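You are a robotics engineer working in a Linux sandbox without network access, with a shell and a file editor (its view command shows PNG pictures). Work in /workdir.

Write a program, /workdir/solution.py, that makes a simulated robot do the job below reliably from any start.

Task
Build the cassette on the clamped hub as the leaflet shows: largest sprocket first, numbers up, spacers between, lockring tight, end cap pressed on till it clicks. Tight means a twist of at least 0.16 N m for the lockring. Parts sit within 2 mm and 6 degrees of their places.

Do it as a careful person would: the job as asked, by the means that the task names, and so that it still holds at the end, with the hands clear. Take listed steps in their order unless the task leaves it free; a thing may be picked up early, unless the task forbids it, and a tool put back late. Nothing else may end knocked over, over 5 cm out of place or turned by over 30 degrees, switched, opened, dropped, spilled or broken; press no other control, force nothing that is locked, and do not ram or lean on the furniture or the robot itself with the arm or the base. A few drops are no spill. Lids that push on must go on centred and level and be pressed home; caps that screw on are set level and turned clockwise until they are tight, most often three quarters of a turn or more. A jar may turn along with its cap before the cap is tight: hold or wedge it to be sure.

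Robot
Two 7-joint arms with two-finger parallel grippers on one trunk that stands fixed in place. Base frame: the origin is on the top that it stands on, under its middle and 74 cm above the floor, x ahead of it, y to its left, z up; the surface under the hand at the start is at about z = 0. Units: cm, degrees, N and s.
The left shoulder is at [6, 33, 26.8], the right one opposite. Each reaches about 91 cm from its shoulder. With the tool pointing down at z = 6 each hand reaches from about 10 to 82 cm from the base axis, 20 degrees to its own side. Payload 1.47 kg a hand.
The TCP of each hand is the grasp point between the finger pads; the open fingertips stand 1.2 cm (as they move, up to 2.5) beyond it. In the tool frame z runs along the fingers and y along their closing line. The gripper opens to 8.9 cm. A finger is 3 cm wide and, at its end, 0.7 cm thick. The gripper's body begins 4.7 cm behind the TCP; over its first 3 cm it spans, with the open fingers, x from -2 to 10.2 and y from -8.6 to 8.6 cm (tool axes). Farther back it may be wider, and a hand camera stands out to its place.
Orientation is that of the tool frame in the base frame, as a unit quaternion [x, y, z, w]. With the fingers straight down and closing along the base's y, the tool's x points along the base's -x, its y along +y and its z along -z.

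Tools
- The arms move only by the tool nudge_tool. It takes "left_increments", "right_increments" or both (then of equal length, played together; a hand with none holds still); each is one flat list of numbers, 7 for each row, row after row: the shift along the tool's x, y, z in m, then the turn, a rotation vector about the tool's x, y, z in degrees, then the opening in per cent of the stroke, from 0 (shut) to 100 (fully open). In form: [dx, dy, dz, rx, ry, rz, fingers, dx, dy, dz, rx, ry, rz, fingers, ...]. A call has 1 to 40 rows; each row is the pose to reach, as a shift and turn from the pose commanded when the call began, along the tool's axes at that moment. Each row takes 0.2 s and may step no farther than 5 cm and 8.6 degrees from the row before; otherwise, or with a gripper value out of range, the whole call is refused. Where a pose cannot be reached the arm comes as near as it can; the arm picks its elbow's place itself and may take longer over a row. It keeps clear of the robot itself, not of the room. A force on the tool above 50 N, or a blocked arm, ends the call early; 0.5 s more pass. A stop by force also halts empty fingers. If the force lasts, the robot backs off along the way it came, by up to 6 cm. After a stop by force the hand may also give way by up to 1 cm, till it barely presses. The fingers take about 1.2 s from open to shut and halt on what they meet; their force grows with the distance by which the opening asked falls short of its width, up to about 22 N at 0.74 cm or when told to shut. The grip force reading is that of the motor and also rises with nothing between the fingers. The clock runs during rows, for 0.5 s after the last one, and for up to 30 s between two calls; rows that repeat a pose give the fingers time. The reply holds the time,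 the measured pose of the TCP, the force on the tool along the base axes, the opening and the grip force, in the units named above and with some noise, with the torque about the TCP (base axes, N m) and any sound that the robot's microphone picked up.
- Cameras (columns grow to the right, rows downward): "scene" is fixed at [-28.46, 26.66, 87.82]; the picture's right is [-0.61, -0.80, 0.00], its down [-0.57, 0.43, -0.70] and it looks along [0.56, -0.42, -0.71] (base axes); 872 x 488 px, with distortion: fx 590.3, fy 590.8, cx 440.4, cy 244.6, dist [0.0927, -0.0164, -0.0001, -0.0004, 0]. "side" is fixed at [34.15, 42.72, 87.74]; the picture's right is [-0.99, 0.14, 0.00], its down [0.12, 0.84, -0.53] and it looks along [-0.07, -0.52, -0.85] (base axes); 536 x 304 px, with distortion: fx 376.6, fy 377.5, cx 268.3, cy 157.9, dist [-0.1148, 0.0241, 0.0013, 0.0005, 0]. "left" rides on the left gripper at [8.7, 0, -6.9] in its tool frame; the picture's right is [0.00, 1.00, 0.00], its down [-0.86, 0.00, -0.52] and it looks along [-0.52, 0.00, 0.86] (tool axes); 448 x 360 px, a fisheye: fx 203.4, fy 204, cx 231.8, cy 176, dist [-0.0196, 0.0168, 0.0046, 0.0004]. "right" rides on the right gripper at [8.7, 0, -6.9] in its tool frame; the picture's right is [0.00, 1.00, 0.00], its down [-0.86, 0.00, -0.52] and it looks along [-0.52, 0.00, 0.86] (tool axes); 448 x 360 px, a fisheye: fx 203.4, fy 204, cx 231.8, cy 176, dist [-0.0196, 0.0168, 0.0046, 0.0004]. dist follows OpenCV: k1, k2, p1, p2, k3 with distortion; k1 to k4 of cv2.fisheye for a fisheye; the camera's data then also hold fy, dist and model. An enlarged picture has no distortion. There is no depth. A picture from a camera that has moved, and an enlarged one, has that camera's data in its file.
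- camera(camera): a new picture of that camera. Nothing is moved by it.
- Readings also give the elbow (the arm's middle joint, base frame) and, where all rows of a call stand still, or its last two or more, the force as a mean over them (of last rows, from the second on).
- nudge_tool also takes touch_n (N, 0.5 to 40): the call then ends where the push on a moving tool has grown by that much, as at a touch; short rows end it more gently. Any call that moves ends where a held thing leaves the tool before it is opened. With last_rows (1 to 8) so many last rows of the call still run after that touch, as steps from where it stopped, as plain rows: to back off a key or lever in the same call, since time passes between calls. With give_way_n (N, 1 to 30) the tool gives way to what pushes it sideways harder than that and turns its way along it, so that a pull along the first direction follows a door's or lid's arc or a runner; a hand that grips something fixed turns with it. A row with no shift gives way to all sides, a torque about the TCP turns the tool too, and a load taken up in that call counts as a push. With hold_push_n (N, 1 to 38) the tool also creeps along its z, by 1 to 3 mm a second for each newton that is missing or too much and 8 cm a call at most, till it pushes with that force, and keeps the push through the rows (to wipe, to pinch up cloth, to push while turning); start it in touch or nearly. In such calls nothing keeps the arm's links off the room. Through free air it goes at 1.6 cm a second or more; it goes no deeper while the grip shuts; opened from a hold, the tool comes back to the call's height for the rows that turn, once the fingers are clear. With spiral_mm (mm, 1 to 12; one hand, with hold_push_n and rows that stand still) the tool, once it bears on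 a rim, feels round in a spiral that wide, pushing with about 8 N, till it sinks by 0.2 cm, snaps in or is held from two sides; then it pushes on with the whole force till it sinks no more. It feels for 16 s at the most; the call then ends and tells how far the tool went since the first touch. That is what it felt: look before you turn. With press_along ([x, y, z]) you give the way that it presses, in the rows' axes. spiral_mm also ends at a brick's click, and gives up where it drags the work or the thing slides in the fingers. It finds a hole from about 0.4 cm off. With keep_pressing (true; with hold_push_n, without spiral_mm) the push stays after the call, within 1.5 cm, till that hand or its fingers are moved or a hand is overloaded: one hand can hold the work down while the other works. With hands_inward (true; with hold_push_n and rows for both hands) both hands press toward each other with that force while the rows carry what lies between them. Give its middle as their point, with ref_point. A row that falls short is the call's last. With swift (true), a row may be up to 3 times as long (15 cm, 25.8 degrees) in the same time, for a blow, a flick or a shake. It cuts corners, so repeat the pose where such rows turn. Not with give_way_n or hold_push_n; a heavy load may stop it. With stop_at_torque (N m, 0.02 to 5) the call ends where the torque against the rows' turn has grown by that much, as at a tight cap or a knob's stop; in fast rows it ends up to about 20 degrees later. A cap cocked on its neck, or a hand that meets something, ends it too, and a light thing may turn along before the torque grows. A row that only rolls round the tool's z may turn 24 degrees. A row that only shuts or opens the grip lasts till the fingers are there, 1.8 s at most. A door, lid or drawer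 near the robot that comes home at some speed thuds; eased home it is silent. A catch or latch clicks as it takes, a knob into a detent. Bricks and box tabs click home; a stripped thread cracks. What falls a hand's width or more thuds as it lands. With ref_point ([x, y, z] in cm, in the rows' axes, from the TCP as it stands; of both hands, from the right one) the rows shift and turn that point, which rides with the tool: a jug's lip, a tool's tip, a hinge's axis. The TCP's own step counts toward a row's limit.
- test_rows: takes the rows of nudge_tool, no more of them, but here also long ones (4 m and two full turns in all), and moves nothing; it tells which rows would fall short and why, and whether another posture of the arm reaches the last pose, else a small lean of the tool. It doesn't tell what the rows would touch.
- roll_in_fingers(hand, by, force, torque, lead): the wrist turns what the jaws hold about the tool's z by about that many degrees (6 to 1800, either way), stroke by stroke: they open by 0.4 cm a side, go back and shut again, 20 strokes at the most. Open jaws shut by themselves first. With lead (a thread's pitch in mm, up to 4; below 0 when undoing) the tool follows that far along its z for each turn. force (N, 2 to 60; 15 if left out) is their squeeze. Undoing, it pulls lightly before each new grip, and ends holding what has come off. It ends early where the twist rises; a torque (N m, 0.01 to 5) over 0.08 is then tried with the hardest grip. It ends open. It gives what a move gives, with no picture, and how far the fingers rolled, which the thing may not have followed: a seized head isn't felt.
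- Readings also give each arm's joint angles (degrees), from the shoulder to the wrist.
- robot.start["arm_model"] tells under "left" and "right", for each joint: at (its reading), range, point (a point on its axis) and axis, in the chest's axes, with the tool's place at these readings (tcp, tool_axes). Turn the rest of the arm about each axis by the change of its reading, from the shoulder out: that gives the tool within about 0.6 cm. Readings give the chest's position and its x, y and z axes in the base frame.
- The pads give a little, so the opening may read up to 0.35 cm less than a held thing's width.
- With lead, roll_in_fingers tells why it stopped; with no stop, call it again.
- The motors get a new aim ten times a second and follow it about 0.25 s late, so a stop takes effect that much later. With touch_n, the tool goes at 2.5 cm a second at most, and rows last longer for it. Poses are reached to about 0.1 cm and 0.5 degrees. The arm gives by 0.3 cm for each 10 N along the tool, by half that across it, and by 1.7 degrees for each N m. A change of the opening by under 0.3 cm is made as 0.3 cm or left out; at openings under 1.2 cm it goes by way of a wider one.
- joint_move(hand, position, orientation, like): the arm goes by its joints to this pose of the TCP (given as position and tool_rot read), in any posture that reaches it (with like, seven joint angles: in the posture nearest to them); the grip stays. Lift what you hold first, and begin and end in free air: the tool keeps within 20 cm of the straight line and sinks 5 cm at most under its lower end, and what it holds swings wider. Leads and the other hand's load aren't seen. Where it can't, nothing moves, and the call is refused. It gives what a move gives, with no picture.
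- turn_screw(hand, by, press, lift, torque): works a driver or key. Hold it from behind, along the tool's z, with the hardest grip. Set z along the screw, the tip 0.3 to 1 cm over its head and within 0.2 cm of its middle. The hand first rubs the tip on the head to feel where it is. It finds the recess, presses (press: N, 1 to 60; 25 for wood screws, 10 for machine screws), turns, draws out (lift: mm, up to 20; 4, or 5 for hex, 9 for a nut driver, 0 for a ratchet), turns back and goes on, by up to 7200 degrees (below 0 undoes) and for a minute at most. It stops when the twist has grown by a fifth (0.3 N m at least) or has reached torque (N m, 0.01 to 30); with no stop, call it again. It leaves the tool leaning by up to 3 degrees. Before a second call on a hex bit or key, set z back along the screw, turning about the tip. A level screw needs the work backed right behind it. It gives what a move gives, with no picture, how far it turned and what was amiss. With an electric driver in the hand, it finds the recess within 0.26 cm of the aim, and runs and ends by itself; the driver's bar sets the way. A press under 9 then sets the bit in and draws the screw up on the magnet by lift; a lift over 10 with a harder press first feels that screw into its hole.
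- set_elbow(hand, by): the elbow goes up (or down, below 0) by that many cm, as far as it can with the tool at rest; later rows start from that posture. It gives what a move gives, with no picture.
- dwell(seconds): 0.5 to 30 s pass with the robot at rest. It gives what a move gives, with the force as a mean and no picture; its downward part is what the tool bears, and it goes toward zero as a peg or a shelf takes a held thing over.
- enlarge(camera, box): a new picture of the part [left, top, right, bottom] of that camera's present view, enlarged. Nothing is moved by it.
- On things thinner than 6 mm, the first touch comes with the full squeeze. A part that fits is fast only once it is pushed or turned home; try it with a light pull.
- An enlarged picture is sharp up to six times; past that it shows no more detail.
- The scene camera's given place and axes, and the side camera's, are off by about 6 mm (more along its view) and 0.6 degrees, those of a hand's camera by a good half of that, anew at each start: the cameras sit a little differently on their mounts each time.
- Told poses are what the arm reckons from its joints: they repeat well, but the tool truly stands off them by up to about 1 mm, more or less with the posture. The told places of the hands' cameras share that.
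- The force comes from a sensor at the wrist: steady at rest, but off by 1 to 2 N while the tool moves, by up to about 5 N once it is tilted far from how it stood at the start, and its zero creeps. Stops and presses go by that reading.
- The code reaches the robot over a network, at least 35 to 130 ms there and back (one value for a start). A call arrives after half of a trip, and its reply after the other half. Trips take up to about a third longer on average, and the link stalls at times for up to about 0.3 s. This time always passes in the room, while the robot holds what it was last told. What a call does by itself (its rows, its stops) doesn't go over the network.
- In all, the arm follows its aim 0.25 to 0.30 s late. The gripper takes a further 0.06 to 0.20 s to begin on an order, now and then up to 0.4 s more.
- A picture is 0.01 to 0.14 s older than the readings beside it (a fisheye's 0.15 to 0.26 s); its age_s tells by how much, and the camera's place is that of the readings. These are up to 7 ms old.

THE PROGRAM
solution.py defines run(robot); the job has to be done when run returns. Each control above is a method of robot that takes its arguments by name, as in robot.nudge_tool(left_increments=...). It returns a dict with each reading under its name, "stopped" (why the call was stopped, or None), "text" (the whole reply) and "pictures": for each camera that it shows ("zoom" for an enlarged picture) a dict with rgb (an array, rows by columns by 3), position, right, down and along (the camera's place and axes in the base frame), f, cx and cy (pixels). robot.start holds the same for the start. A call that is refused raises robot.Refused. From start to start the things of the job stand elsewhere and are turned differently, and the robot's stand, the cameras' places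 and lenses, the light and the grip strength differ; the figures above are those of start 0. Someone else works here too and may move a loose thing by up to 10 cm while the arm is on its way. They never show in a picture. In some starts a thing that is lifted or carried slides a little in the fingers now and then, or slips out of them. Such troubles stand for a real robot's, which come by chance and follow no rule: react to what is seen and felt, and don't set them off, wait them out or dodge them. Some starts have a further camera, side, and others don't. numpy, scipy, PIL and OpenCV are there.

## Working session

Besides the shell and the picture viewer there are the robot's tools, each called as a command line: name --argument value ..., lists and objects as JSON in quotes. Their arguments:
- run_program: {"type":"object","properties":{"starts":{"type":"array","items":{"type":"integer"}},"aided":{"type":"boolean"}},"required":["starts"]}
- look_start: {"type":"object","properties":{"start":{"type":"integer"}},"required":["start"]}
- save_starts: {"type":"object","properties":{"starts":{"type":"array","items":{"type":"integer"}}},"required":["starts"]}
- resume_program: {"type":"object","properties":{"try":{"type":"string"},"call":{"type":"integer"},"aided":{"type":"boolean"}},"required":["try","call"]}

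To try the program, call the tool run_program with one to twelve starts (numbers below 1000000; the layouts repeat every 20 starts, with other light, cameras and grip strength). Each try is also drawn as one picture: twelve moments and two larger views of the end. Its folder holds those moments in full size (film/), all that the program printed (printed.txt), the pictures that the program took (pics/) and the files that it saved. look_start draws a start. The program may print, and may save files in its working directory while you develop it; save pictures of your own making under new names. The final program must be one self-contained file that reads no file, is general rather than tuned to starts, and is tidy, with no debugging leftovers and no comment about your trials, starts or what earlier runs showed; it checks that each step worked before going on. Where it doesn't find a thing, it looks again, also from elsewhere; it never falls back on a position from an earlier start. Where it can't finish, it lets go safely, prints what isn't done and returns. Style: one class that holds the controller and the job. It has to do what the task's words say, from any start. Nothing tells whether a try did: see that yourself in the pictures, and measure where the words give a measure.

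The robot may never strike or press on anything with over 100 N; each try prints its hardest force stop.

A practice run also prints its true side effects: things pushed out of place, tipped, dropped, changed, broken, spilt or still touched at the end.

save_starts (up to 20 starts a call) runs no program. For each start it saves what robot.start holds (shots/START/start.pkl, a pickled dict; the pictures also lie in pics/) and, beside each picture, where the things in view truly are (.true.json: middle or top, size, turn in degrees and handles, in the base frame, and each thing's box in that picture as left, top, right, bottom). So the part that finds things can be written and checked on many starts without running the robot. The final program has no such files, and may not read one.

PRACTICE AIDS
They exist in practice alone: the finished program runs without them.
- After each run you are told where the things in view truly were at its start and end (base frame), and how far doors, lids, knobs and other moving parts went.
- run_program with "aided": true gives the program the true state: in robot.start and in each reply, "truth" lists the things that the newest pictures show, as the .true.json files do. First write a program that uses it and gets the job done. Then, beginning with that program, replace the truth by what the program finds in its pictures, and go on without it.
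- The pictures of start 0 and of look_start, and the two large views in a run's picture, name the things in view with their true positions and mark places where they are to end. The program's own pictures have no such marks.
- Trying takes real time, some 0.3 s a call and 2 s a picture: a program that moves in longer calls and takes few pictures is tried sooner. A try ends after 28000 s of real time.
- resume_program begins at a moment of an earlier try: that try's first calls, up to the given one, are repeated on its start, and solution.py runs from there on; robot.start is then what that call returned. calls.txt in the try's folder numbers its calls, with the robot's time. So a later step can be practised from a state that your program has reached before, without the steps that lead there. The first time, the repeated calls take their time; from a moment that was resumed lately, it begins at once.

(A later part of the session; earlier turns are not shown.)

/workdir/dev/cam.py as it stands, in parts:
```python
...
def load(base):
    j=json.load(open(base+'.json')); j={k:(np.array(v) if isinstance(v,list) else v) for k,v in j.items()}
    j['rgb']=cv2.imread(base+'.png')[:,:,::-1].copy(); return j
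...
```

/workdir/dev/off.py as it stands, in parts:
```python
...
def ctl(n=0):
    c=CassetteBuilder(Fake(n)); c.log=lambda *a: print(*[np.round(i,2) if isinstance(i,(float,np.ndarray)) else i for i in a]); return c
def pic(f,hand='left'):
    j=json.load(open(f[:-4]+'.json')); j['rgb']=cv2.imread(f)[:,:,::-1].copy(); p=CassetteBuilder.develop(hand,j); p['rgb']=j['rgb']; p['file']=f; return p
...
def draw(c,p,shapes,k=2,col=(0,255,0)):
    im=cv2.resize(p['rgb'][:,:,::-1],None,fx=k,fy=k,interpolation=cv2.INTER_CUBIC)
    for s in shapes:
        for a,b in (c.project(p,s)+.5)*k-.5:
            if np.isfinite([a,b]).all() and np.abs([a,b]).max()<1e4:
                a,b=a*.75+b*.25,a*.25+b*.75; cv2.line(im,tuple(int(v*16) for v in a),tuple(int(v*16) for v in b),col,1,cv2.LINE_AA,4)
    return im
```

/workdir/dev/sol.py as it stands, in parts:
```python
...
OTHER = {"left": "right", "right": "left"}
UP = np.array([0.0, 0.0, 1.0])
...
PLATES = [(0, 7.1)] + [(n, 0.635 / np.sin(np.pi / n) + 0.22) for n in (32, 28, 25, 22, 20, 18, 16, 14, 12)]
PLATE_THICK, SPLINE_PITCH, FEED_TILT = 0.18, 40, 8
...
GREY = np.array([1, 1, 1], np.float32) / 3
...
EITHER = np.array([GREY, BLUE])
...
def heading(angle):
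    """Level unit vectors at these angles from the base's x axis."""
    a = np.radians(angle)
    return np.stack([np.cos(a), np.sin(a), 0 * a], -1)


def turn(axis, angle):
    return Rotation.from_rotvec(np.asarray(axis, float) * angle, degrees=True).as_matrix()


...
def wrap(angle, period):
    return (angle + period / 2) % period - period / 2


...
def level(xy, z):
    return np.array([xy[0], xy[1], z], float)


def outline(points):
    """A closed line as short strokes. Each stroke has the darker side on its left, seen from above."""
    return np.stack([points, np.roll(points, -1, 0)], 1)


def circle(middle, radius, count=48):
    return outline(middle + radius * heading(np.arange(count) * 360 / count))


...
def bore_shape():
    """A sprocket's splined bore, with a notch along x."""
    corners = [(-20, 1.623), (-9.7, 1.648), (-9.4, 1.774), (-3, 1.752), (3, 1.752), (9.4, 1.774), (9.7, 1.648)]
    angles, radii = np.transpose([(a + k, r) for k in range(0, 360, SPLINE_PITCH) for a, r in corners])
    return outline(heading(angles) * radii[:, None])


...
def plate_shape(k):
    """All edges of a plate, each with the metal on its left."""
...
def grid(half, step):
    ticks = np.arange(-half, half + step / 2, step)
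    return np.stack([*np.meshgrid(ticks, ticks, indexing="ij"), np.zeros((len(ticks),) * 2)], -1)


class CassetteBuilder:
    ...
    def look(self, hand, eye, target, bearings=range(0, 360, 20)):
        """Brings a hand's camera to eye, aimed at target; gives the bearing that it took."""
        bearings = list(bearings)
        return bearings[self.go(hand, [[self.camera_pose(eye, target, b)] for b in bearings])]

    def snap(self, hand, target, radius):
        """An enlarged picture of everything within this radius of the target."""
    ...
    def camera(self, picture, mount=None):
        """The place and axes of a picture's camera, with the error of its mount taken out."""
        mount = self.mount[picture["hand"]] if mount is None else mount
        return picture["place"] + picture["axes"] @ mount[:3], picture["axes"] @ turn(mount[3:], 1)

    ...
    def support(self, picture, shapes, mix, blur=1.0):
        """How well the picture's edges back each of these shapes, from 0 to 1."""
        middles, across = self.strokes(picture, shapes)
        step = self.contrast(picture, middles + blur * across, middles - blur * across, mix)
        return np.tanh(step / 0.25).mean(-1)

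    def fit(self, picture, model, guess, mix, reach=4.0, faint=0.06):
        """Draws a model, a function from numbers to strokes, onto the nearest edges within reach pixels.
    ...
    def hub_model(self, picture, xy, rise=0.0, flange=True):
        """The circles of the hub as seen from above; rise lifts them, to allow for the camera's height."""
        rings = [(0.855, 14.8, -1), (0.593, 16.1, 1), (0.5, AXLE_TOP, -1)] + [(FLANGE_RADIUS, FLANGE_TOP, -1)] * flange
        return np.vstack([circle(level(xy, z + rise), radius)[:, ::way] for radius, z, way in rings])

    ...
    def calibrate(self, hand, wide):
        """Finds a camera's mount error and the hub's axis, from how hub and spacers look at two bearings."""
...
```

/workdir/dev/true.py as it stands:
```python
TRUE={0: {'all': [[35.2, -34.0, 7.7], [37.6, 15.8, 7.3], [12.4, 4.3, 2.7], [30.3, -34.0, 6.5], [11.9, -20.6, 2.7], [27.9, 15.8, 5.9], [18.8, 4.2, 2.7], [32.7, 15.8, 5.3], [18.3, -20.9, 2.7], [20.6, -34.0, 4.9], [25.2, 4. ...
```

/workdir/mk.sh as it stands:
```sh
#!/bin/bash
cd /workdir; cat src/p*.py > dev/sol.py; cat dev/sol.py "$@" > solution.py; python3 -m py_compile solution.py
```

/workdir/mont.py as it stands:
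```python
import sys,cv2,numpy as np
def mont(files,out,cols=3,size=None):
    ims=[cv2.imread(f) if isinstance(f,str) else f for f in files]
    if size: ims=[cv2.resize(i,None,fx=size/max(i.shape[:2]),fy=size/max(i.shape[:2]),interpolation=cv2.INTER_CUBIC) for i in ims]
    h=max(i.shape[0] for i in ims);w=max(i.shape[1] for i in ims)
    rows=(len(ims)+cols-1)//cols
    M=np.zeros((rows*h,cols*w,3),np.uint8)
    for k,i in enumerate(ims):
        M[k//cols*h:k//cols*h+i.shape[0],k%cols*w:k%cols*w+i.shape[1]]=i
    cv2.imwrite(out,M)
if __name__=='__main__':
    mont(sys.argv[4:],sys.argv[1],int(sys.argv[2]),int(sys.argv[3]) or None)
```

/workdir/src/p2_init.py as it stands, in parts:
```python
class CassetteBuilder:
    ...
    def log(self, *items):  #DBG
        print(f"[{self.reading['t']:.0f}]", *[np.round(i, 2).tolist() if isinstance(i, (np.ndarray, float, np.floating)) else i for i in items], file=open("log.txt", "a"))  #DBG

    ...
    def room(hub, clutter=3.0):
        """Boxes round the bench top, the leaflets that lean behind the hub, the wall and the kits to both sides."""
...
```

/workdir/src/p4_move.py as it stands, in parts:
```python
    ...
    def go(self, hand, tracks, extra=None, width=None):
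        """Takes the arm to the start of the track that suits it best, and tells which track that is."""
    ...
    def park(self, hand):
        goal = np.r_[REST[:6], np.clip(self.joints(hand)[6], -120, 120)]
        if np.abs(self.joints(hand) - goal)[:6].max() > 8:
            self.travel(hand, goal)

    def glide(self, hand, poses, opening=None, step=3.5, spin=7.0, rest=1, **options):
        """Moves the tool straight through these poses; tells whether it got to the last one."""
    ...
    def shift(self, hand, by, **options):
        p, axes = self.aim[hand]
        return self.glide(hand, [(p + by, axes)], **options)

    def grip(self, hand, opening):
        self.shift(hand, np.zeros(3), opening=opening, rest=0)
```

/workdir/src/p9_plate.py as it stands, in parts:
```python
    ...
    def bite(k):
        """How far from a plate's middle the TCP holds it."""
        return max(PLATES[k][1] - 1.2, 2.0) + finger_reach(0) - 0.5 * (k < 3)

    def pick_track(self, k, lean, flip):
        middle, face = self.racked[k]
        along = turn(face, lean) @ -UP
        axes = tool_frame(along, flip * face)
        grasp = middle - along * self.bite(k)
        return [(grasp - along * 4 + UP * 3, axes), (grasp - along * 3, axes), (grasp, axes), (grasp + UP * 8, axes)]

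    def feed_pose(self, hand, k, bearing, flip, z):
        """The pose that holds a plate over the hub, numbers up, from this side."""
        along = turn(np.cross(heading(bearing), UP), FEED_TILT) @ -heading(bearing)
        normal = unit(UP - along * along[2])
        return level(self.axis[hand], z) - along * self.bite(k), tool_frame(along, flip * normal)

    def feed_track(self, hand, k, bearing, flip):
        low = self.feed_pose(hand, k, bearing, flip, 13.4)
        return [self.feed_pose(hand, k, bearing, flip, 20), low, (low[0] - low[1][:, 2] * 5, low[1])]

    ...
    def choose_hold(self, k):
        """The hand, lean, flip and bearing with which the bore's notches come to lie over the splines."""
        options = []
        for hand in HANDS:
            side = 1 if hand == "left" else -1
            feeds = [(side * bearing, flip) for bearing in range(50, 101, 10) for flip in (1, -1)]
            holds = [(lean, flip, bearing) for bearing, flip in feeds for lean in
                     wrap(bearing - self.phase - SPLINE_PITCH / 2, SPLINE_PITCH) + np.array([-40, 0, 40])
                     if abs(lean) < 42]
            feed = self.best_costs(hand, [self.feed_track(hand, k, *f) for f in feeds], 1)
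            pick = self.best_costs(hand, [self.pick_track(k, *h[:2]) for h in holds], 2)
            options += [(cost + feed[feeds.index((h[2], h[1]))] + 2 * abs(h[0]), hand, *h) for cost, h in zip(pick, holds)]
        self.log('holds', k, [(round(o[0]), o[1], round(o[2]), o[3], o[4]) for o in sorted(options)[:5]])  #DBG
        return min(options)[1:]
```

```bash
cd /workdir; sed -i 's/\[(round(o\[0\]), o\[1\]/[(round(min(o[0], 9999)), o[1]/' src/p9_plate.py
cat >> src/p9_plate.py <<'E'

    def take_plate(self, k):
        """Pinches a plate and draws it out of its slot; gives the hand, its way to the hub and the plate's axes."""
        hand, lean, flip, bearing = self.choose_hold(k)
        self.park(OTHER[hand])
        self.grip(hand, 1.8)
        track = self.pick_track(k, lean, flip)
        self.go(hand, [track])
        self.glide(hand, track[1:2], rest=0)
        self.glide(hand, track[2:3], touch_n=6)
        self.grip(hand, 0)
        face = self.racked.pop(k)[1]
        self.glide(hand, track[3:], step=1.5)
        rim = heading(np.arange(0, 360, 30))[:, [0, 2, 1]] * (PLATES[k][1] - 1) + [0, 0, self.bite(k)]
        self.load[hand] = np.c_[rim, np.full(len(rim), 1.3)]
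        return hand, bearing, flip, track[2][1].T @ np.column_stack([-UP, np.cross(UP, face), face])

    def find_plate(self, picture, k, middle, axes, half, swing):
        """The middle and the axes of a plate near this pose, in a picture from above, and how well it fits."""
        shape = plate_shape(k) + [0, 0, PLATE_THICK / 2]

        def model(v):
            return (shape @ turn(UP, v[2]).T + level(v, 0)) @ axes.T + middle

        spots = grid(half, 0.06).reshape(-1, 3)
        angles = np.arange(-swing, swing + 1, 2)
        scores = [self.support(picture, model([0, 0, a])[::3] + (spots @ axes.T)[:, None, None], EITHER, 2.5) for a in angles]
        n, spot = np.unravel_index(np.argmax(scores), np.shape(scores))
        values, share = self.fit(picture, model, [*spots[spot, :2], angles[n]], EITHER, 3)
        return middle + axes @ level(values, 0), axes @ turn(UP, values[2]), share

    def find_axle(self, picture, guess):
        spots = level(guess, 0) + grid(0.6, 0.04).reshape(-1, 3)
        shape = self.hub_model(picture, (0, 0), flange=False)
        spot = spots[self.support(picture, shape + spots[:, None, None], GREY, 2).argmax()]
        xy, share = self.fit(picture, lambda v: self.hub_model(picture, v, flange=False), spot[:2], GREY, 3)
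        return level(xy, 0), share

    def feed_plate(self, k, hand, bearing, flip, held):
        viewer = OTHER[hand]
        self.go(hand, [self.feed_track(hand, k, bearing, flip)])
        self.glide(hand, [self.feed_pose(hand, k, bearing, flip, 17.3)], rest=0)
        self.look(viewer, level(self.axis[viewer], 36), self.axis[viewer])
        offset = np.array([0, 0, self.bite(k)])
        for z, half in ((15.6, 0.6), (15.2, 0.12), (15.2, 0.12)):
            p, axes = self.aim[hand]
            picture = self.snap(viewer, level(self.hub, 15), PLATES[k][1] + 0.6)
            axle, share0 = self.find_axle(picture, self.axis[viewer])
            middle, plate, share = self.find_plate(picture, k, p + axes @ offset, axes @ held, half, 6)
            offset, held = (middle - p) @ axes, axes.T @ plate
            twist = wrap(self.phase - np.degrees(np.arctan2(plate[1, 0], plate[0, 0])), SPLINE_PITCH) * (k > 0)
            self.log('feed', k, 'axle', axle, share0, 'plate', middle, share, 'twist', twist, 'offset', offset)  #DBG
            axes = turn(UP, twist) @ axes
            self.glide(hand, [(level(axle, z) - axes @ offset, axes)], touch_n=3)
E
cat > dev/xh.py <<'E'

HUBS={0:(26,-9),1:(31,11),2:(26,1),3:(26,-4),4:(36,16),5:(31,-9),6:(36,16),7:(36,16),8:(26,1),9:(31,11),10:(36,6),11:(36,6),12:(36,-4),13:(26,-4),14:(36,16),15:(31,11),16:(36,-14),17:(31,1),18:(36,16),19:(31,-4)}
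import pickle,os
def save(c,name):
    d={k:v for k,v in c.__dict__.items() if k not in ('robot','reading','log')}
    pickle.dump(d,open(name+'.pkl','wb'))
def truth(c,tag=''):
    r=c.robot.camera(camera='scene')
    T=r.get('truth',[])
    c.log('TRUTH',tag,[(t['name'].replace('shiny ','').replace('-tooth sprocket',''),np.round(t['centre'],2).tolist(),t.get('size')) for t in T if np.linalg.norm(np.array(t['centre'][:2])-c.hub[:2])<5])
    return T
def prep(robot,s):
    c=CassetteBuilder(robot); W={}
    for h,y in (('left',12),('right',-12)):
        c.park(OTHER[h]); eye=np.array([27,y,47.]); c.look(h,eye,level(eye,0)); W[h]=[c.snap(h,level(eye,0),60)]
    c.hub=np.array([*HUBS[s],0.]); c.boxes=c.room(c.hub)
    c.racked={k:(np.array(m),np.array(n)) for k,(m,n) in TRUE[s]['plates'].items()}
    for h in ('right','left'): c.calibrate(h,W[h])
    c.hub=(c.axis['left']+c.axis['right'])/2
    return c
E
cat > dev/x2.py <<'E'
def run(robot):
    c=prep(robot,0)
    for k in (0,1):
        hand,*a=c.take_plate(k); c.feed_plate(k,hand,*a); v=OTHER[hand]
        truth(c,'hover')
        c.shift(hand,UP*-1.7,step=.3,touch_n=3); truth(c,'low'); c.snap(v,level(c.hub,14),8)
        c.grip(hand,0.9); truth(c,'open'); c.snap(v,level(c.hub,14),8)
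        c.shift(hand,-5*c.aim[hand][1][:,2],step=1); truth(c,'away'); c.snap(v,level(c.hub,14),8)
        c.load[hand]=np.zeros((0,4)); c.stacked+=1; c.shift(hand,UP*5)
        save(c,f'after{k}'); c.park(v)
E
head -c 600 dev/true.py; python3 - <<'E'
import json
print(json.load(open('/workdir/shots/0/pics/000_scene.true.json')) if 0 else '')
E
ls shots/0 shots/0/pics; python3 -c "
import json,glob
j=json.load(open(glob.glob('/workdir/shots/0/**/*scene.true.json',recursive=True)[0])); print(j[:2] if isinstance(j,list) else j)"; ./mk.sh dev/true.py dev/xh.py dev/x2.py
```

```text
TRUE={0: {'all': [[35.2, -34.0, 7.7], [37.6, 15.8, 7.3], [12.4, 4.3, 2.7], [30.3, -34.0, 6.5], [11.9, -20.6, 2.7], [27.9, 15.8, 5.9], [18.8, 4.2, 2.7], [32.7, 15.8, 5.3], [18.3, -20.9, 2.7], [20.6, -34.0, 4.9], [25.2, 4.2, 2.7], [23.1, 15.7, 4.5], [24.7, -21.2, 2.7], [25.4, -34.0, 4.1], [31.6, 4.2, 2.7], [18.2, 15.7, 3.7]], 'plates': {0: ([35.2, -34.0, 7.7], [-1.0, -0.0, 0]), 1: ([37.6, 15.8, 7.3], [-1.0, -0.0, 0]), 2: ([30.3, -34.0, 6.5], [-1.0, -0.0, 0]), 3: ([27.9, 15.8, 5.9], [-1.0, -0.0, 0]), 4: ([32.7, 15.8, 5.3], [-1.0, -0.0, 0]), 5: ([20.6, -34.0, 4.9], [-1.0, -0.0, 0]), 6: ([23.1, 15.
shots/0:
pics
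start.pkl

shots/0/pics:
000_left.json
000_left.png
000_left.true.json
000_right.json
000_right.png
000_right.true.json
000_scene.json
000_scene.png
000_scene.true.json
000_side.json
000_side.png
000_side.true.json
{'time_s': 0.0, 'things': [{'name': 'spoke guard', 'centre': [35.2, -34.0, 7.7], 'size': [14.2, 14.2, 0.2], 'yaw': -90.0, 'tilt': 88, 'foot_top_z': [0.6, 14.8], 'box': [453, 177, 509, 239]}, {'name': 'shiny thirty-two-tooth sprocket', 'centre': [37.6, 15.8, 7.3], 'size': [13.4, 13.4, 0.2], 'yaw': -90.0, 'tilt': 88, 'foot_top_z': [0.6, 14.0], 'box': [198, 295, 279, 362]}, {'name': 'sprocket spacer', 'centre': [12.4, 4.3, 2.7], 'size': [4.2, 4.2, 0.3], 'yaw': -90.0, 'tilt': 0, 'foot_top_z': [2.6, 2.9], 'box': [375, 402, 402, 428]}, {'name': 'shiny twenty-eight-tooth sprocket', 'centre': [30.3, -34.0, 6.5], 'size': [11.7, 11.7, 0.2], 'yaw': -90.0, 'tilt': 88, 'foot_top_z': [0.6, 12.3], 'box': [475, 201, 520, 252]}, {'name': 'sprocket spacer', 'centre': [11.9, -20.6, 2.7], 'size': [4.2, 4.2, 0.3], 'yaw': -93.0, 'tilt': 0, 'foot_top_z': [2.6, 2.9], 'box': [497, 324, 519, 345]}, {'name': 'shiny twenty-five-tooth sprocket', 'centre': [27.9, 15.8, 5.9], 'size': [10.5, 10.5, 0.2], 'yaw': -90.0, 'tilt': 88, 'foot_top_z': [0.6, 11.1], 'box': [236, 347, 301, 401]}, {'name': 'sprocket spacer', 'centre': [18.8, 4.2, 2.7], 'size': [4.2, 4.2, 0.3], 'yaw': -90.0, 'tilt': 0, 'foot_top_z': [2.6, 2.9], 'box': [352, 373, 379, 397]}, {'name': 'shiny twenty-two-tooth sprocket', 'centre': [32.7, 15.8, 5.3], 'size': [9.3, 9.3, 0.2], 'yaw': -90.0, 'tilt': 88, 'foot_top_z': [0.6, 9.9], 'box': [227, 333, 284, 379]}, {'name': 'sprocket spacer', 'centre': [18.3, -20.9, 2.7], 'size': [4.2, 4.2, 0.3], 'yaw': -93.0, 'tilt': 0, 'foot_top_z': [2.6, 2.9], 'box': [475, 301, 498, 320]}, {'name': 'shiny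 twenty-tooth sprocket', 'centre': [20.6, -34.0, 4.9], 'size': [8.5, 8.5, 0.2], 'yaw': -90.0, 'tilt': 88, 'foot_top_z': [0.6, 9.1], 'box': [514, 242, 548, 280]}, {'name': 'sprocket spacer', 'centre': [25.2, 4.2, 2.7], 'size': [4.2, 4.2, 0.3], 'yaw': -90.0, 'tilt': 0, 'foot_top_z': [2.6, 2.9], 'box': [332, 347, 358, 370]}, {'name': 'shiny eighteen-tooth sprocket', 'centre': [23.1, 15.7, 4.5], 'size': [7.7, 7.7, 0.2], 'yaw': -90.0, 'tilt': 88, 'foot_top_z': [0.6, 8.3], 'box': [261, 381, 310, 421]}, {'name': 'sprocket spacer', 'centre': [24.7, -21.2, 2.7], 'size': [4.2, 4.2, 0.3], 'yaw': -93.0, 'tilt': 0, 'foot_top_z': [2.6, 2.9], 'box': [453, 279, 475, 297]}, {'name': 'shiny sixteen-tooth sprocket', 'centre': [25.4, -34.0, 4.1], 'size': [6.9, 6.9, 0.2], 'yaw': -90.0, 'tilt': 88, 'foot_top_z': [0.6, 7.5], 'box': [500, 234, 527, 264]}, {'name': 'sprocket spacer', 'centre': [31.6, 4.2, 2.7], 'size': [4.2, 4.2, 0.3], 'yaw': -90.0, 'tilt': 0, 'foot_top_z': [2.6, 2.9], 'box': [313, 323, 338, 343]}, {'name': 'shiny fourteen-tooth sprocket', 'centre': [18.2, 15.7, 3.7], 'size': [6.1, 6.1, 0.2], 'yaw': -90.0, 'tilt': 88, 'foot_top_z': [0.6, 6.7], 'box': [283, 410, 321, 443]}]}
```

run_program --starts '[0]' --aided true

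```text
start 0: the program ran to its end; ended at 102 s after 91 calls; force stops 0; side effects: none; picture: runs/015_start0/film.png
truly, at the start (base frame, cm): spoke guard middle [35.2, -34.0, 7.7], turned -90.0 degrees; shiny thirty-two-tooth sprocket middle [37.6, 15.8, 7.3], turned -90.0 degrees; sprocket spacer middle [12.4, 4.3, 2.7], turned -90.0 degrees; shiny twenty-eight-tooth sprocket middle [30.3, -34.0, 6.5], turned -90.0 degrees; sprocket spacer middle [11.9, -20.6, 2.7], turned -93.0 degrees; shiny twenty-five-tooth sprocket middle [27.9, 15.8, 5.9], turned -90.0 degrees; sprocket spacer middle [18.8, 4.2, 2.7], turned -90.0 degrees; shiny twenty-two-tooth sprocket middle [32.7, 15.8, 5.3], turned -90.0 degrees; sprocket spacer middle [18.3, -20.9, 2.7], turned -93.0 degrees; shiny twenty-tooth sprocket middle [20.6, -34.0, 4.9], turned -90.0 degrees; sprocket spacer middle [25.2, 4.2, 2.7], turned -90.0 degrees; shiny eighteen-tooth sprocket middle [23.1, 15.7, 4.5], turned -90.0 degrees; sprocket spacer middle [24.7, -21.2, 2.7], turned -93.0 degrees; shiny sixteen-tooth sprocket middle [25.4, -34.0, 4.1], turned -90.0 degrees; sprocket spacer middle [31.6, 4.2, 2.7], turned -90.0 degrees; shiny fourteen-tooth sprocket middle [18.2, 15.7, 3.7], turned -90.0 degrees
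truly, at the end (base frame, cm): spoke guard middle [25.8, -9.0, 10.4], turned -50.0 degrees; shiny thirty-two-tooth sprocket middle [25.8, -9.0, 10.9], turned -10.0 degrees; sprocket spacer middle [12.4, 4.3, 2.7], turned -90.0 degrees; shiny twenty-eight-tooth sprocket middle [30.3, -34.0, 6.5], turned -90.0 degrees; sprocket spacer middle [11.9, -20.6, 2.7], turned -93.0 degrees; shiny twenty-five-tooth sprocket middle [27.9, 15.8, 5.9], turned -90.0 degrees; sprocket spacer middle [18.8, 4.2, 2.7], turned -90.0 degrees; shiny twenty-two-tooth sprocket middle [32.7, 15.8, 5.3], turned -90.0 degrees; sprocket spacer middle [18.3, -20.9, 2.7], turned -93.0 degrees; shiny twenty-tooth sprocket middle [20.7, -34.0, 4.9], turned -90.0 degrees; sprocket spacer middle [25.2, 4.2, 2.7], turned -90.0 degrees; shiny eighteen-tooth sprocket middle [23.1, 15.7, 4.5], turned -90.0 degrees; sprocket spacer middle [24.7, -21.2, 2.7], turned -93.0 degrees; shiny sixteen-tooth sprocket middle [25.4, -34.0, 4.1], turned -90.0 degrees; sprocket spacer middle [31.6, 4.2, 2.7], turned -90.0 degrees; shiny fourteen-tooth sprocket middle [18.2, 15.7, 3.7], turned -90.0 degrees
```

```bash
cd /workdir; sed -n '/calib.*left/,$p' runs/015_start0/log.txt | cut -c1-220 | grep -v '] jm'; ls runs/015_start0/pics | grep zoom.png | tr '\n' ' '; python3 mont.py v/a.png 4 480 $(ls runs/015_start0/pics/*zoom.png | tail -12)
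```

```text
[31] calib left [-0.05, 0.13, -0.86, -0.07, 0.16, 0.07, 25.91, -8.94] -19.75
[31] holds 0 [(199, 'left', 40, 1, 80), (199, 'left', 40, -1, 80), (199, 'left', 20, -1, 100), (288, 'right', -10, -1, -90), (298, 'left', 10, -1, 90)]
[34] glide left [23.04, -6.51, 23.59] err [-0.02, 0.0, -0.0] 0.2 w 1.84 F [-0.4, -0.3, 1.4]  []
[38] glide left [35.2, -26.43, 19.8] err [0.0, 0.02, -0.01] 0.24 w 1.84 F [-0.3, -1.0, -0.7]  []
[39] glide left [35.2, -27.07, 16.03] err [0.05, 0.0, 0.01] 0.24 w 1.84 F [-0.4, -0.9, -0.7]  []
[41] glide left [35.2, -28.99, 13.73] err [-0.01, -0.0, 0.01] 0.24 w 1.84 F [-0.6, -0.7, -1.1]  []
[42] glide left [35.2, -28.99, 13.73] err [-0.04, -0.01, 0.0] 0.26 w 0.25 F [-1.3, -0.6, -0.5]  []
[44] glide left [35.2, -28.99, 21.73] err [0.01, -0.06, 0.03] 0.08 w 0.25 F [-0.6, -1.1, -1.0]  []
[52] glide left [27.26, -1.29, 21.09] err [-0.02, -0.01, 0.02] 0.27 w 0.25 F [-0.9, -1.4, -1.5]  []
[52] glide left [27.26, -1.29, 18.39] err [0.02, -0.01, -0.02] 0.28 w 0.25 F [-1.0, -1.7, -1.5]  []
[55] glide right [23.85, -5.62, 25.59] err [0.01, -0.03, 0.01] 0.37 w 8.89 F [-0.4, 0.5, -1.4]  []
[55] feed 0 axle [25.78, -8.97, 0.0] 1.0 plate [25.86, -8.91, 17.3] 0.43 twist -0.0 offset [-0.05, 0.0, 7.82]
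[57] glide left [27.18, -1.35, 16.69] err [0.02, -0.04, 0.01] 0.28 w 0.25 F [-1.1, -1.4, -1.8]  []
[57] feed 0 axle [25.79, -8.97, 0.0] 1.0 plate [25.8, -9.01, 15.59] 0.48 twist 0.0 offset [-0.03, 0.0, 7.86]
[58] glide left [27.17, -1.31, 16.29] err [0.03, 0.04, -0.06] 0.28 w 0.25 F [-1.1, -1.7, -1.5]  []
[58] feed 0 axle [25.79, -8.96, 0.0] 1.0 plate [25.77, -8.87, 15.21] 0.92 twist -0.0 offset [-0.07, 0.0, 7.76]
[60] glide left [27.19, -1.41, 16.28] err [-0.01, -0.0, -0.04] 0.28 w 0.25 F [-1.0, -1.5, -1.6]  []
[60] TRUTH hover [('spoke guard', [25.8, -9.0, 15.1], [14.2, 14.2, 0.2])]
[62] glide left [27.19, -1.41, 14.58] err [-0.01, 0.01, 0.03] 0.28 w 0.25 F [-1.2, -1.8, -1.5]  []
[62] TRUTH low [('spoke guard', [25.8, -9.0, 13.5], [14.2, 14.2, 0.2])]
[63] glide left [27.19, -1.41, 14.58] err [-0.01, 0.01, 0.02] 0.27 w 0.79 F [-1.2, -1.9, -1.5]  []
[63] TRUTH open [('spoke guard', [25.8, -9.1, 11.7], [14.2, 14.2, 0.2])]
[65] glide left [28.05, 3.47, 15.28] err [0.03, -0.04, 0.01] 0.14 w 0.79 F [-1.3, -1.3, -1.4]  []
[65] TRUTH away [('spoke guard', [25.8, -9.2, 10.8], [14.2, 14.2, 0.2])]
[67] glide left [28.05, 3.47, 20.28] err [0.01, 0.03, -0.02] 0.27 w 0.79 F [-1.1, -1.4, -1.2]  []
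[69] holds 1 [(113, 'left', 0, 1, 80), (113, 'left', 0, -1, 80), (120, 'right', 20, 1, -60), (120, 'right', 20, -1, -60), (121, 'right', -20, 1, -60)]
[70] glide left [28.05, 3.47, 20.28] err [0.02, 0.02, -0.03] 0.27 w 1.8 F [-1.1, -1.6, -0.9]  []
[73] glide left [37.6, 15.75, 21.74] err [0.01, -0.03, 0.01] 0.18 w 1.8 F [-0.7, -0.2, 0.0]  []
[74] glide left [37.6, 15.75, 17.74] err [0.02, 0.01, 0.04] 0.18 w 1.8 F [-0.4, 0.0, -0.1]  []
[76] glide left [37.6, 15.77, 14.74] err [-0.04, 0.04, -0.04] 0.08 w 1.8 F [-0.8, -0.3, 0.0]  []
[78] glide left [37.6, 15.77, 14.74] err [-0.06, 0.04, 0.07] 0.11 w 0.14 F [-1.2, -0.7, 0.3]  []
[80] glide left [37.6, 15.77, 22.74] err [-0.06, 0.04, 0.03] 0.08 w 0.14 F [-0.4, -0.7, -1.2]  []
[85] glide left [27.19, -1.69, 21.03] err [-0.04, 0.07, 0.05] 0.3 w 0.22 F [-1.1, -1.7, -2.1]  []
[86] glide left [27.19, -1.69, 18.33] err [0.01, 0.02, 0.01] 0.26 w 0.22 F [-1.3, -1.7, -2.8]  []
[89] glide right [25.12, -5.16, 25.59] err [-0.02, -0.02, -0.0] 0.14 w 8.89 F [0.3, 0.7, -1.4]  []
[89] feed 1 axle [25.8, -8.98, 0.0] 1.0 plate [25.61, -9.59, 17.2] 0.37 twist 1.45 offset [-0.18, -0.0, 8.14]
[90] glide left [27.18, -1.04, 16.73] err [-0.06, 0.01, 0.02] 0.33 w 0.22 F [-1.0, -1.6, -2.0]  []
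[90] feed 1 axle [25.8, -8.98, 0.0] 0.99 plate [25.76, -8.98, 15.6] 0.41 twist -0.29 offset [-0.23, -0.0, 8.14]
[92] glide left [27.26, -1.05, 16.33] err [0.01, 0.05, -0.02] 0.37 w 0.22 F [-1.0, -1.5, -2.0]  []
[92] feed 1 axle [25.8, -8.99, 0.0] 1.0 plate [25.88, -8.96, 15.2] 0.42 twist 0.1 offset [-0.15, -0.0, 8.11]
[93] glide left [27.16, -1.07, 16.33] err [-0.04, 0.02, -0.05] 0.36 w 0.22 F [-0.9, -1.3, -1.8]  []
[93] TRUTH hover [('spoke guard', [25.8, -9.2, 10.8], [14.2, 14.2, 0.2]), ('thirty-two', [25.8, -9.0, 15.0], [13.4, 13.4, 0.2])]
[95] glide left [27.16, -1.07, 14.63] err [0.01, 0.06, 0.05] 0.34 w 0.14 F [-1.0, -1.2, -2.4]  []
[95] TRUTH low [('spoke guard', [25.8, -9.2, 10.8], [14.2, 14.2, 0.2]), ('thirty-two', [25.8, -9.0, 13.4], [13.4, 13.4, 0.2])]
[96] glide left [27.16, -1.07, 14.63] err [0.01, 0.06, 0.02] 0.36 w 0.79 F [-1.1, -1.4, -1.0]  []
[96] TRUTH open [('spoke guard', [25.8, -9.2, 10.8], [14.2, 14.2, 0.2]), ('thirty-two', [25.8, -9.0, 12.9], [13.4, 13.4, 0.2])]
[98] glide left [27.92, 3.83, 15.33] err [-0.02, 0.03, -0.01] 0.36 w 0.79 F [-1.4, -1.8, -1.0]  []
[98] TRUTH away [('spoke guard', [25.8, -9.0, 10.4], [14.2, 14.2, 0.2]), ('thirty-two', [25.8, -9.0, 10.9], [13.4, 13.4, 0.2])]
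[100] glide left [27.92, 3.83, 20.33] err [-0.02, -0.02, -0.04] 0.36 w 0.79 F [-1.2, -1.5, -1.1]  []
004_zoom.png 009_zoom.png 013_zoom.png 014_zoom.png 019_zoom.png 020_zoom.png 026_zoom.png 027_zoom.png 031_zoom.png 032_zoom.png 052_zoom.png 054_zoom.png 057_zoom.png 062_zoom.png 065_zoom.png 068_zoom.png 087_zoom.png 090_zoom.png 092_zoom.png 097_zoom.png 100_zoom.png 103_zoom.png 
```

View /workdir/v/a.png

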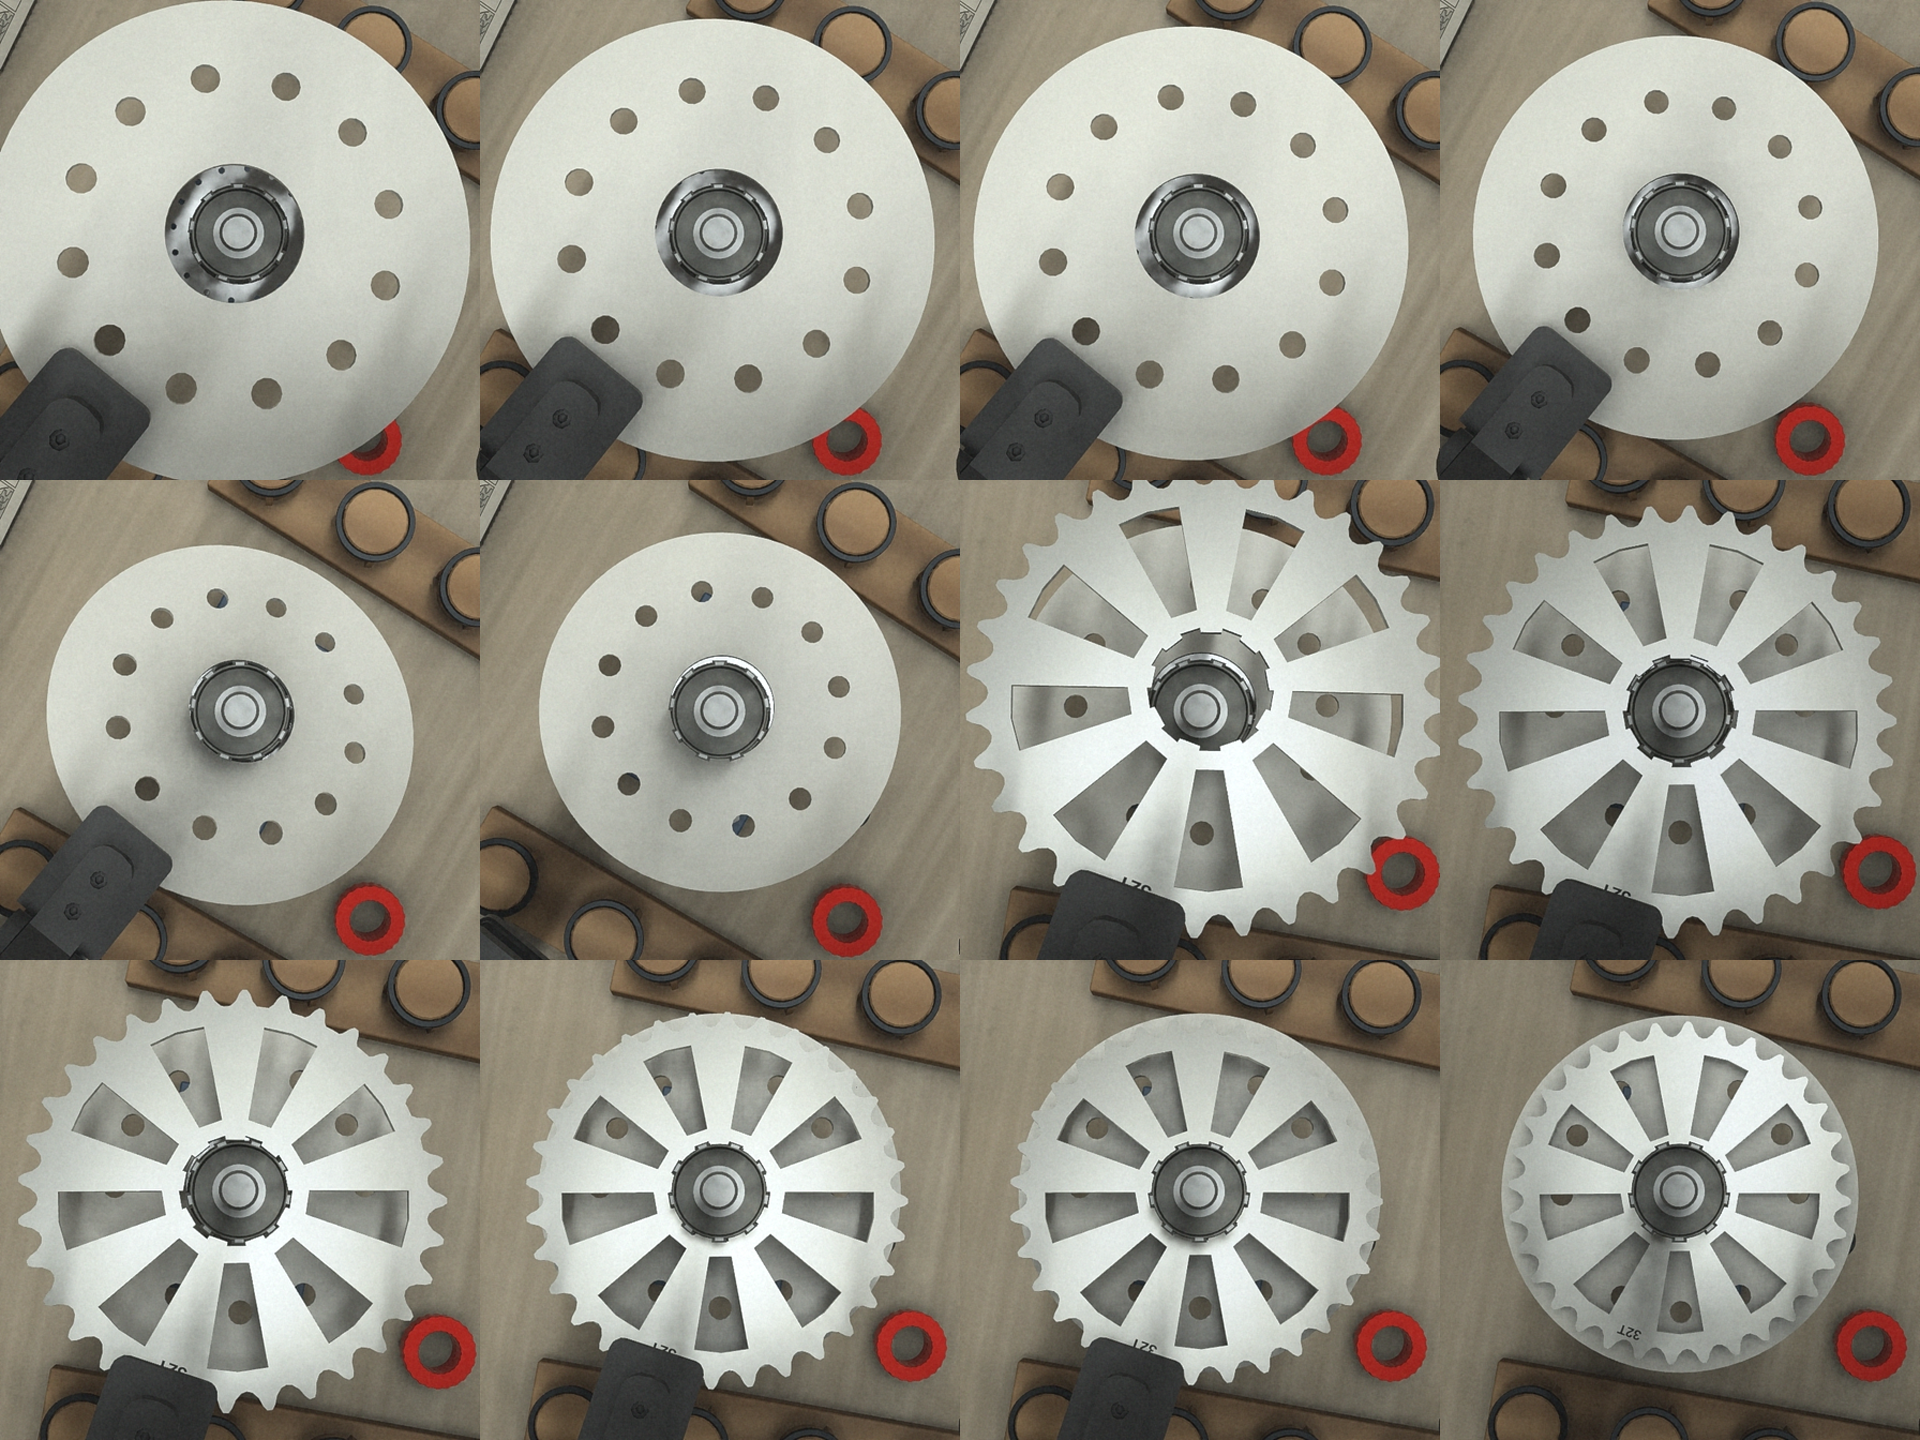

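```bash
cd /workdir; cat > dev/t10.py <<'E'
from off import *
c=ctl(0); c.__dict__.update(pickle.load(open('runs/015_start0/after1.pkl','rb')))
ims=[]
def fp(self, picture, k, middle, axes, half, swing):
        shape = plate_shape(k) + [0, 0, PLATE_THICK / 2]
        def model(v):
            return (shape @ turn(v[3:], 5).T + v[:3]) @ axes.T + middle
        spots = grid(half, 0.06).reshape(-1, 3)
        angles = np.arange(-swing, swing + 1, 2)/5
        scores = [self.support(picture, model(np.r_[np.zeros(5), a])[::3] + (spots @ axes.T)[:, None, None], EITHER, 2.5) for a in angles]
        n, spot = np.unravel_index(np.argmax(scores), np.shape(scores))
        values=np.r_[spots[spot],0,0,angles[n]]
        for reach in (8,4):
            values, share = self.fit(picture, model, values, EITHER, reach)
        return middle + axes @ values[:3], axes @ turn(values[3:], 5), share, model(values)
for f,k,z,tilt in (('052',0,17.3,8),('054',0,15.6,8),('057',0,15.2,8),('062',0,13.5,8),('068',0,10.45,0),('087',1,17.3,8),('090',1,15.6,8),('092',1,15.2,8),('097',1,13.5,8),('103',1,10.9,0)):
    p=pic(f'runs/015_start0/pics/{f}_zoom.png','right')
    ax,s0=c.find_axle(p,c.axis['right'])
    axes=turn(np.cross(heading(80),UP),tilt)@turn(UP,20)
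    t=time.time(); m,A,sh,S=fp(c,p,k,level(ax,z),axes if k==0 else turn(np.cross(heading(80),UP),tilt)@turn(UP,260),.7,6)
    print(f,ax,round(s0,2),m,'n',np.degrees(A[:2,2]),'yaw',np.degrees(np.arctan2(A[1,0],A[0,0])).round(1),round(sh,2),round(time.time()-t,2),p['f'],p['rgb'].shape)
    if f in('092','103'): ims.append(draw(c,p,[S],2))
mont(ims,'v/a.png',2)
E
python3 dev/t10.py
```

```text
052 [25.78 -8.97  0.  ] 1.0 [25.85 -8.9  17.42] n [-1.   -7.76] yaw -106.4 0.79 0.09 581.2 (448, 448, 3)
054 [25.79 -8.97  0.  ] 1.0 [25.78 -9.   15.71] n [-0.94 -7.51] yaw 172.8 0.92 0.08 581.2 (448, 448, 3)
057 [25.79 -8.96  0.  ] 1.0 [25.78 -8.86 15.28] n [-1.09 -7.53] yaw -39.5 0.94 0.08 581.2 (448, 448, 3)
062 [25.79 -8.97  0.  ] 1.0 [25.77 -8.99 13.62] n [-1.18 -7.73] yaw 135.8 0.92 0.07 586.6 (448, 448, 3)
068 [25.78 -8.97  0.  ] 1.0 [25.75 -8.86 10.78] n [-0.68  3.39] yaw -24.6 0.81 0.06 588.0 (448, 448, 3)
087 [25.8  -8.98  0.  ] 1.0 [25.61 -9.61 17.04] n [-1.58 -9.59] yaw -101.1 0.68 0.14 617.1 (448, 448, 3)
090 [25.8  -8.98  0.  ] 0.99 [25.74 -8.99 15.44] n [-1.23 -9.61] yaw -99.7 0.7 0.13 612.3 (448, 448, 3)
092 [25.8  -8.99  0.  ] 1.0 [25.9  -8.99 15.01] n [-0.67 -9.21] yaw -99.8 0.69 0.16 612.3 (448, 448, 3)
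097 [25.8  -8.99  0.  ] 1.0 [25.79 -8.98 13.59] n [-1.09 -9.02] yaw -99.7 0.49 0.14 588.0 (448, 448, 3)
103 [25.8  -8.98  0.  ] 1.0 [25.8  -8.97 10.84] n [0.38 0.02] yaw -99.9 0.72 0.15 588.0 (448, 448, 3)
```

View /workdir/v/a.png

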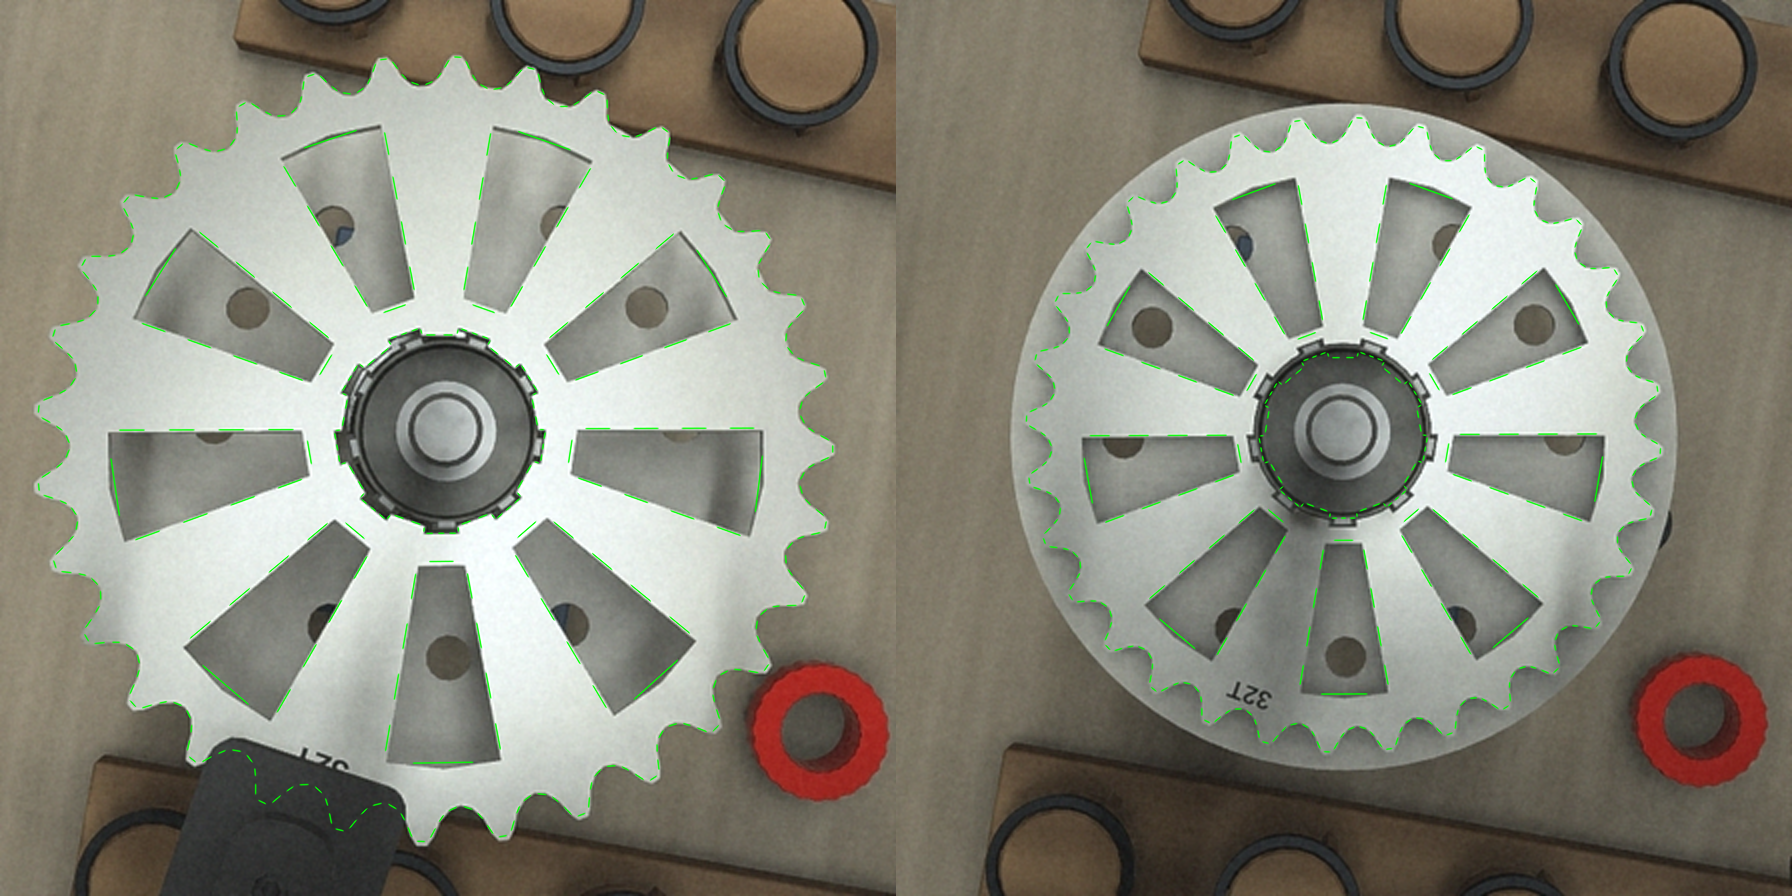

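```bash
cd /workdir; cat > dev/t11.py <<'E'
exec(open('dev/t10.py').read().split("for f,k,z")[0])
ims=[]
for f,k,z in (('057',0,15.2),('092',1,15.2)):
    p=pic(f'runs/015_start0/pics/{f}_zoom.png','right')
    ax,s0=c.find_axle(p,c.axis['right'])
    axes=turn(np.cross(heading(80),UP),8)@turn(UP,260 if k else 80-40+180)
    m,A,sh,S=fp(c,p,k,level(ax,z),axes,.7,6)
    if k==0:
        A=axes
        def mod(v): return np.vstack([circle(v[0]*heading(v[2]*5+30*i),v[1],12) for i in range(12)]+[circle(np.zeros(3),v[3])])@A.T+m+A[:,2]*.09
        best=max((c.support(p,mod([r,.42,a/5,2.05]),GREY,1.5),r,a) for r in np.arange(4.3,5.3,.1) for a in range(-15,15))
        print(best,c.fit(p,mod,[best[1],.42,best[2]/5,2.05],GREY,3))
    else:
        def mod(v):
            r0,r1,r2,a0,a1=v
            P=[(r0,-a0*5),(r1,-a1*5),(r2,0),(r1,a1*5),(r0,a0*5)]
            o=[]
            for b in range(0,360,40):
                C=[r*heading(a+b) for r,a in P]; o.append(outline(np.vstack([np.linspace(x,y,4,endpoint=False) for x,y in zip(C,C[1:]+C[:1])])))
            return np.vstack(o)@A.T+m+A[:,2]*.09
        print(c.fit(p,mod,[2.35,5.53,5.53,2,2],GREY,3),PLATES[1])
        print(c.fit(p,lambda v:(bore_shape()*v[0]+level(v[1:],0))@A.T+m+A[:,2]*.09,[1,0,0],GREY,3))
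im=cv2.imread('runs/014_start0/pics/030_zoom.png')[330:,200:]; im2=cv2.imread('runs/014_start0/pics/025_zoom.png')[200:,290:]
mont([cv2.resize(i,None,fx=4,fy=4,interpolation=cv2.INTER_CUBIC) for i in (im,im2)],'v/a.png',2)
E
python3 dev/t11.py
```

```text
(np.float32(0.86702377), np.float64(4.699999999999998), 0) (array([4.7 , 0.45, 0.09, 2.04]), 1.0)
(array([2.31, 5.5 , 5.53, 1.91, 1.93]), 0.9833333333333333) (32, np.float64(6.698458745735238))
(array([ 1., -0.,  0.]), 0.9841269841269841)
```

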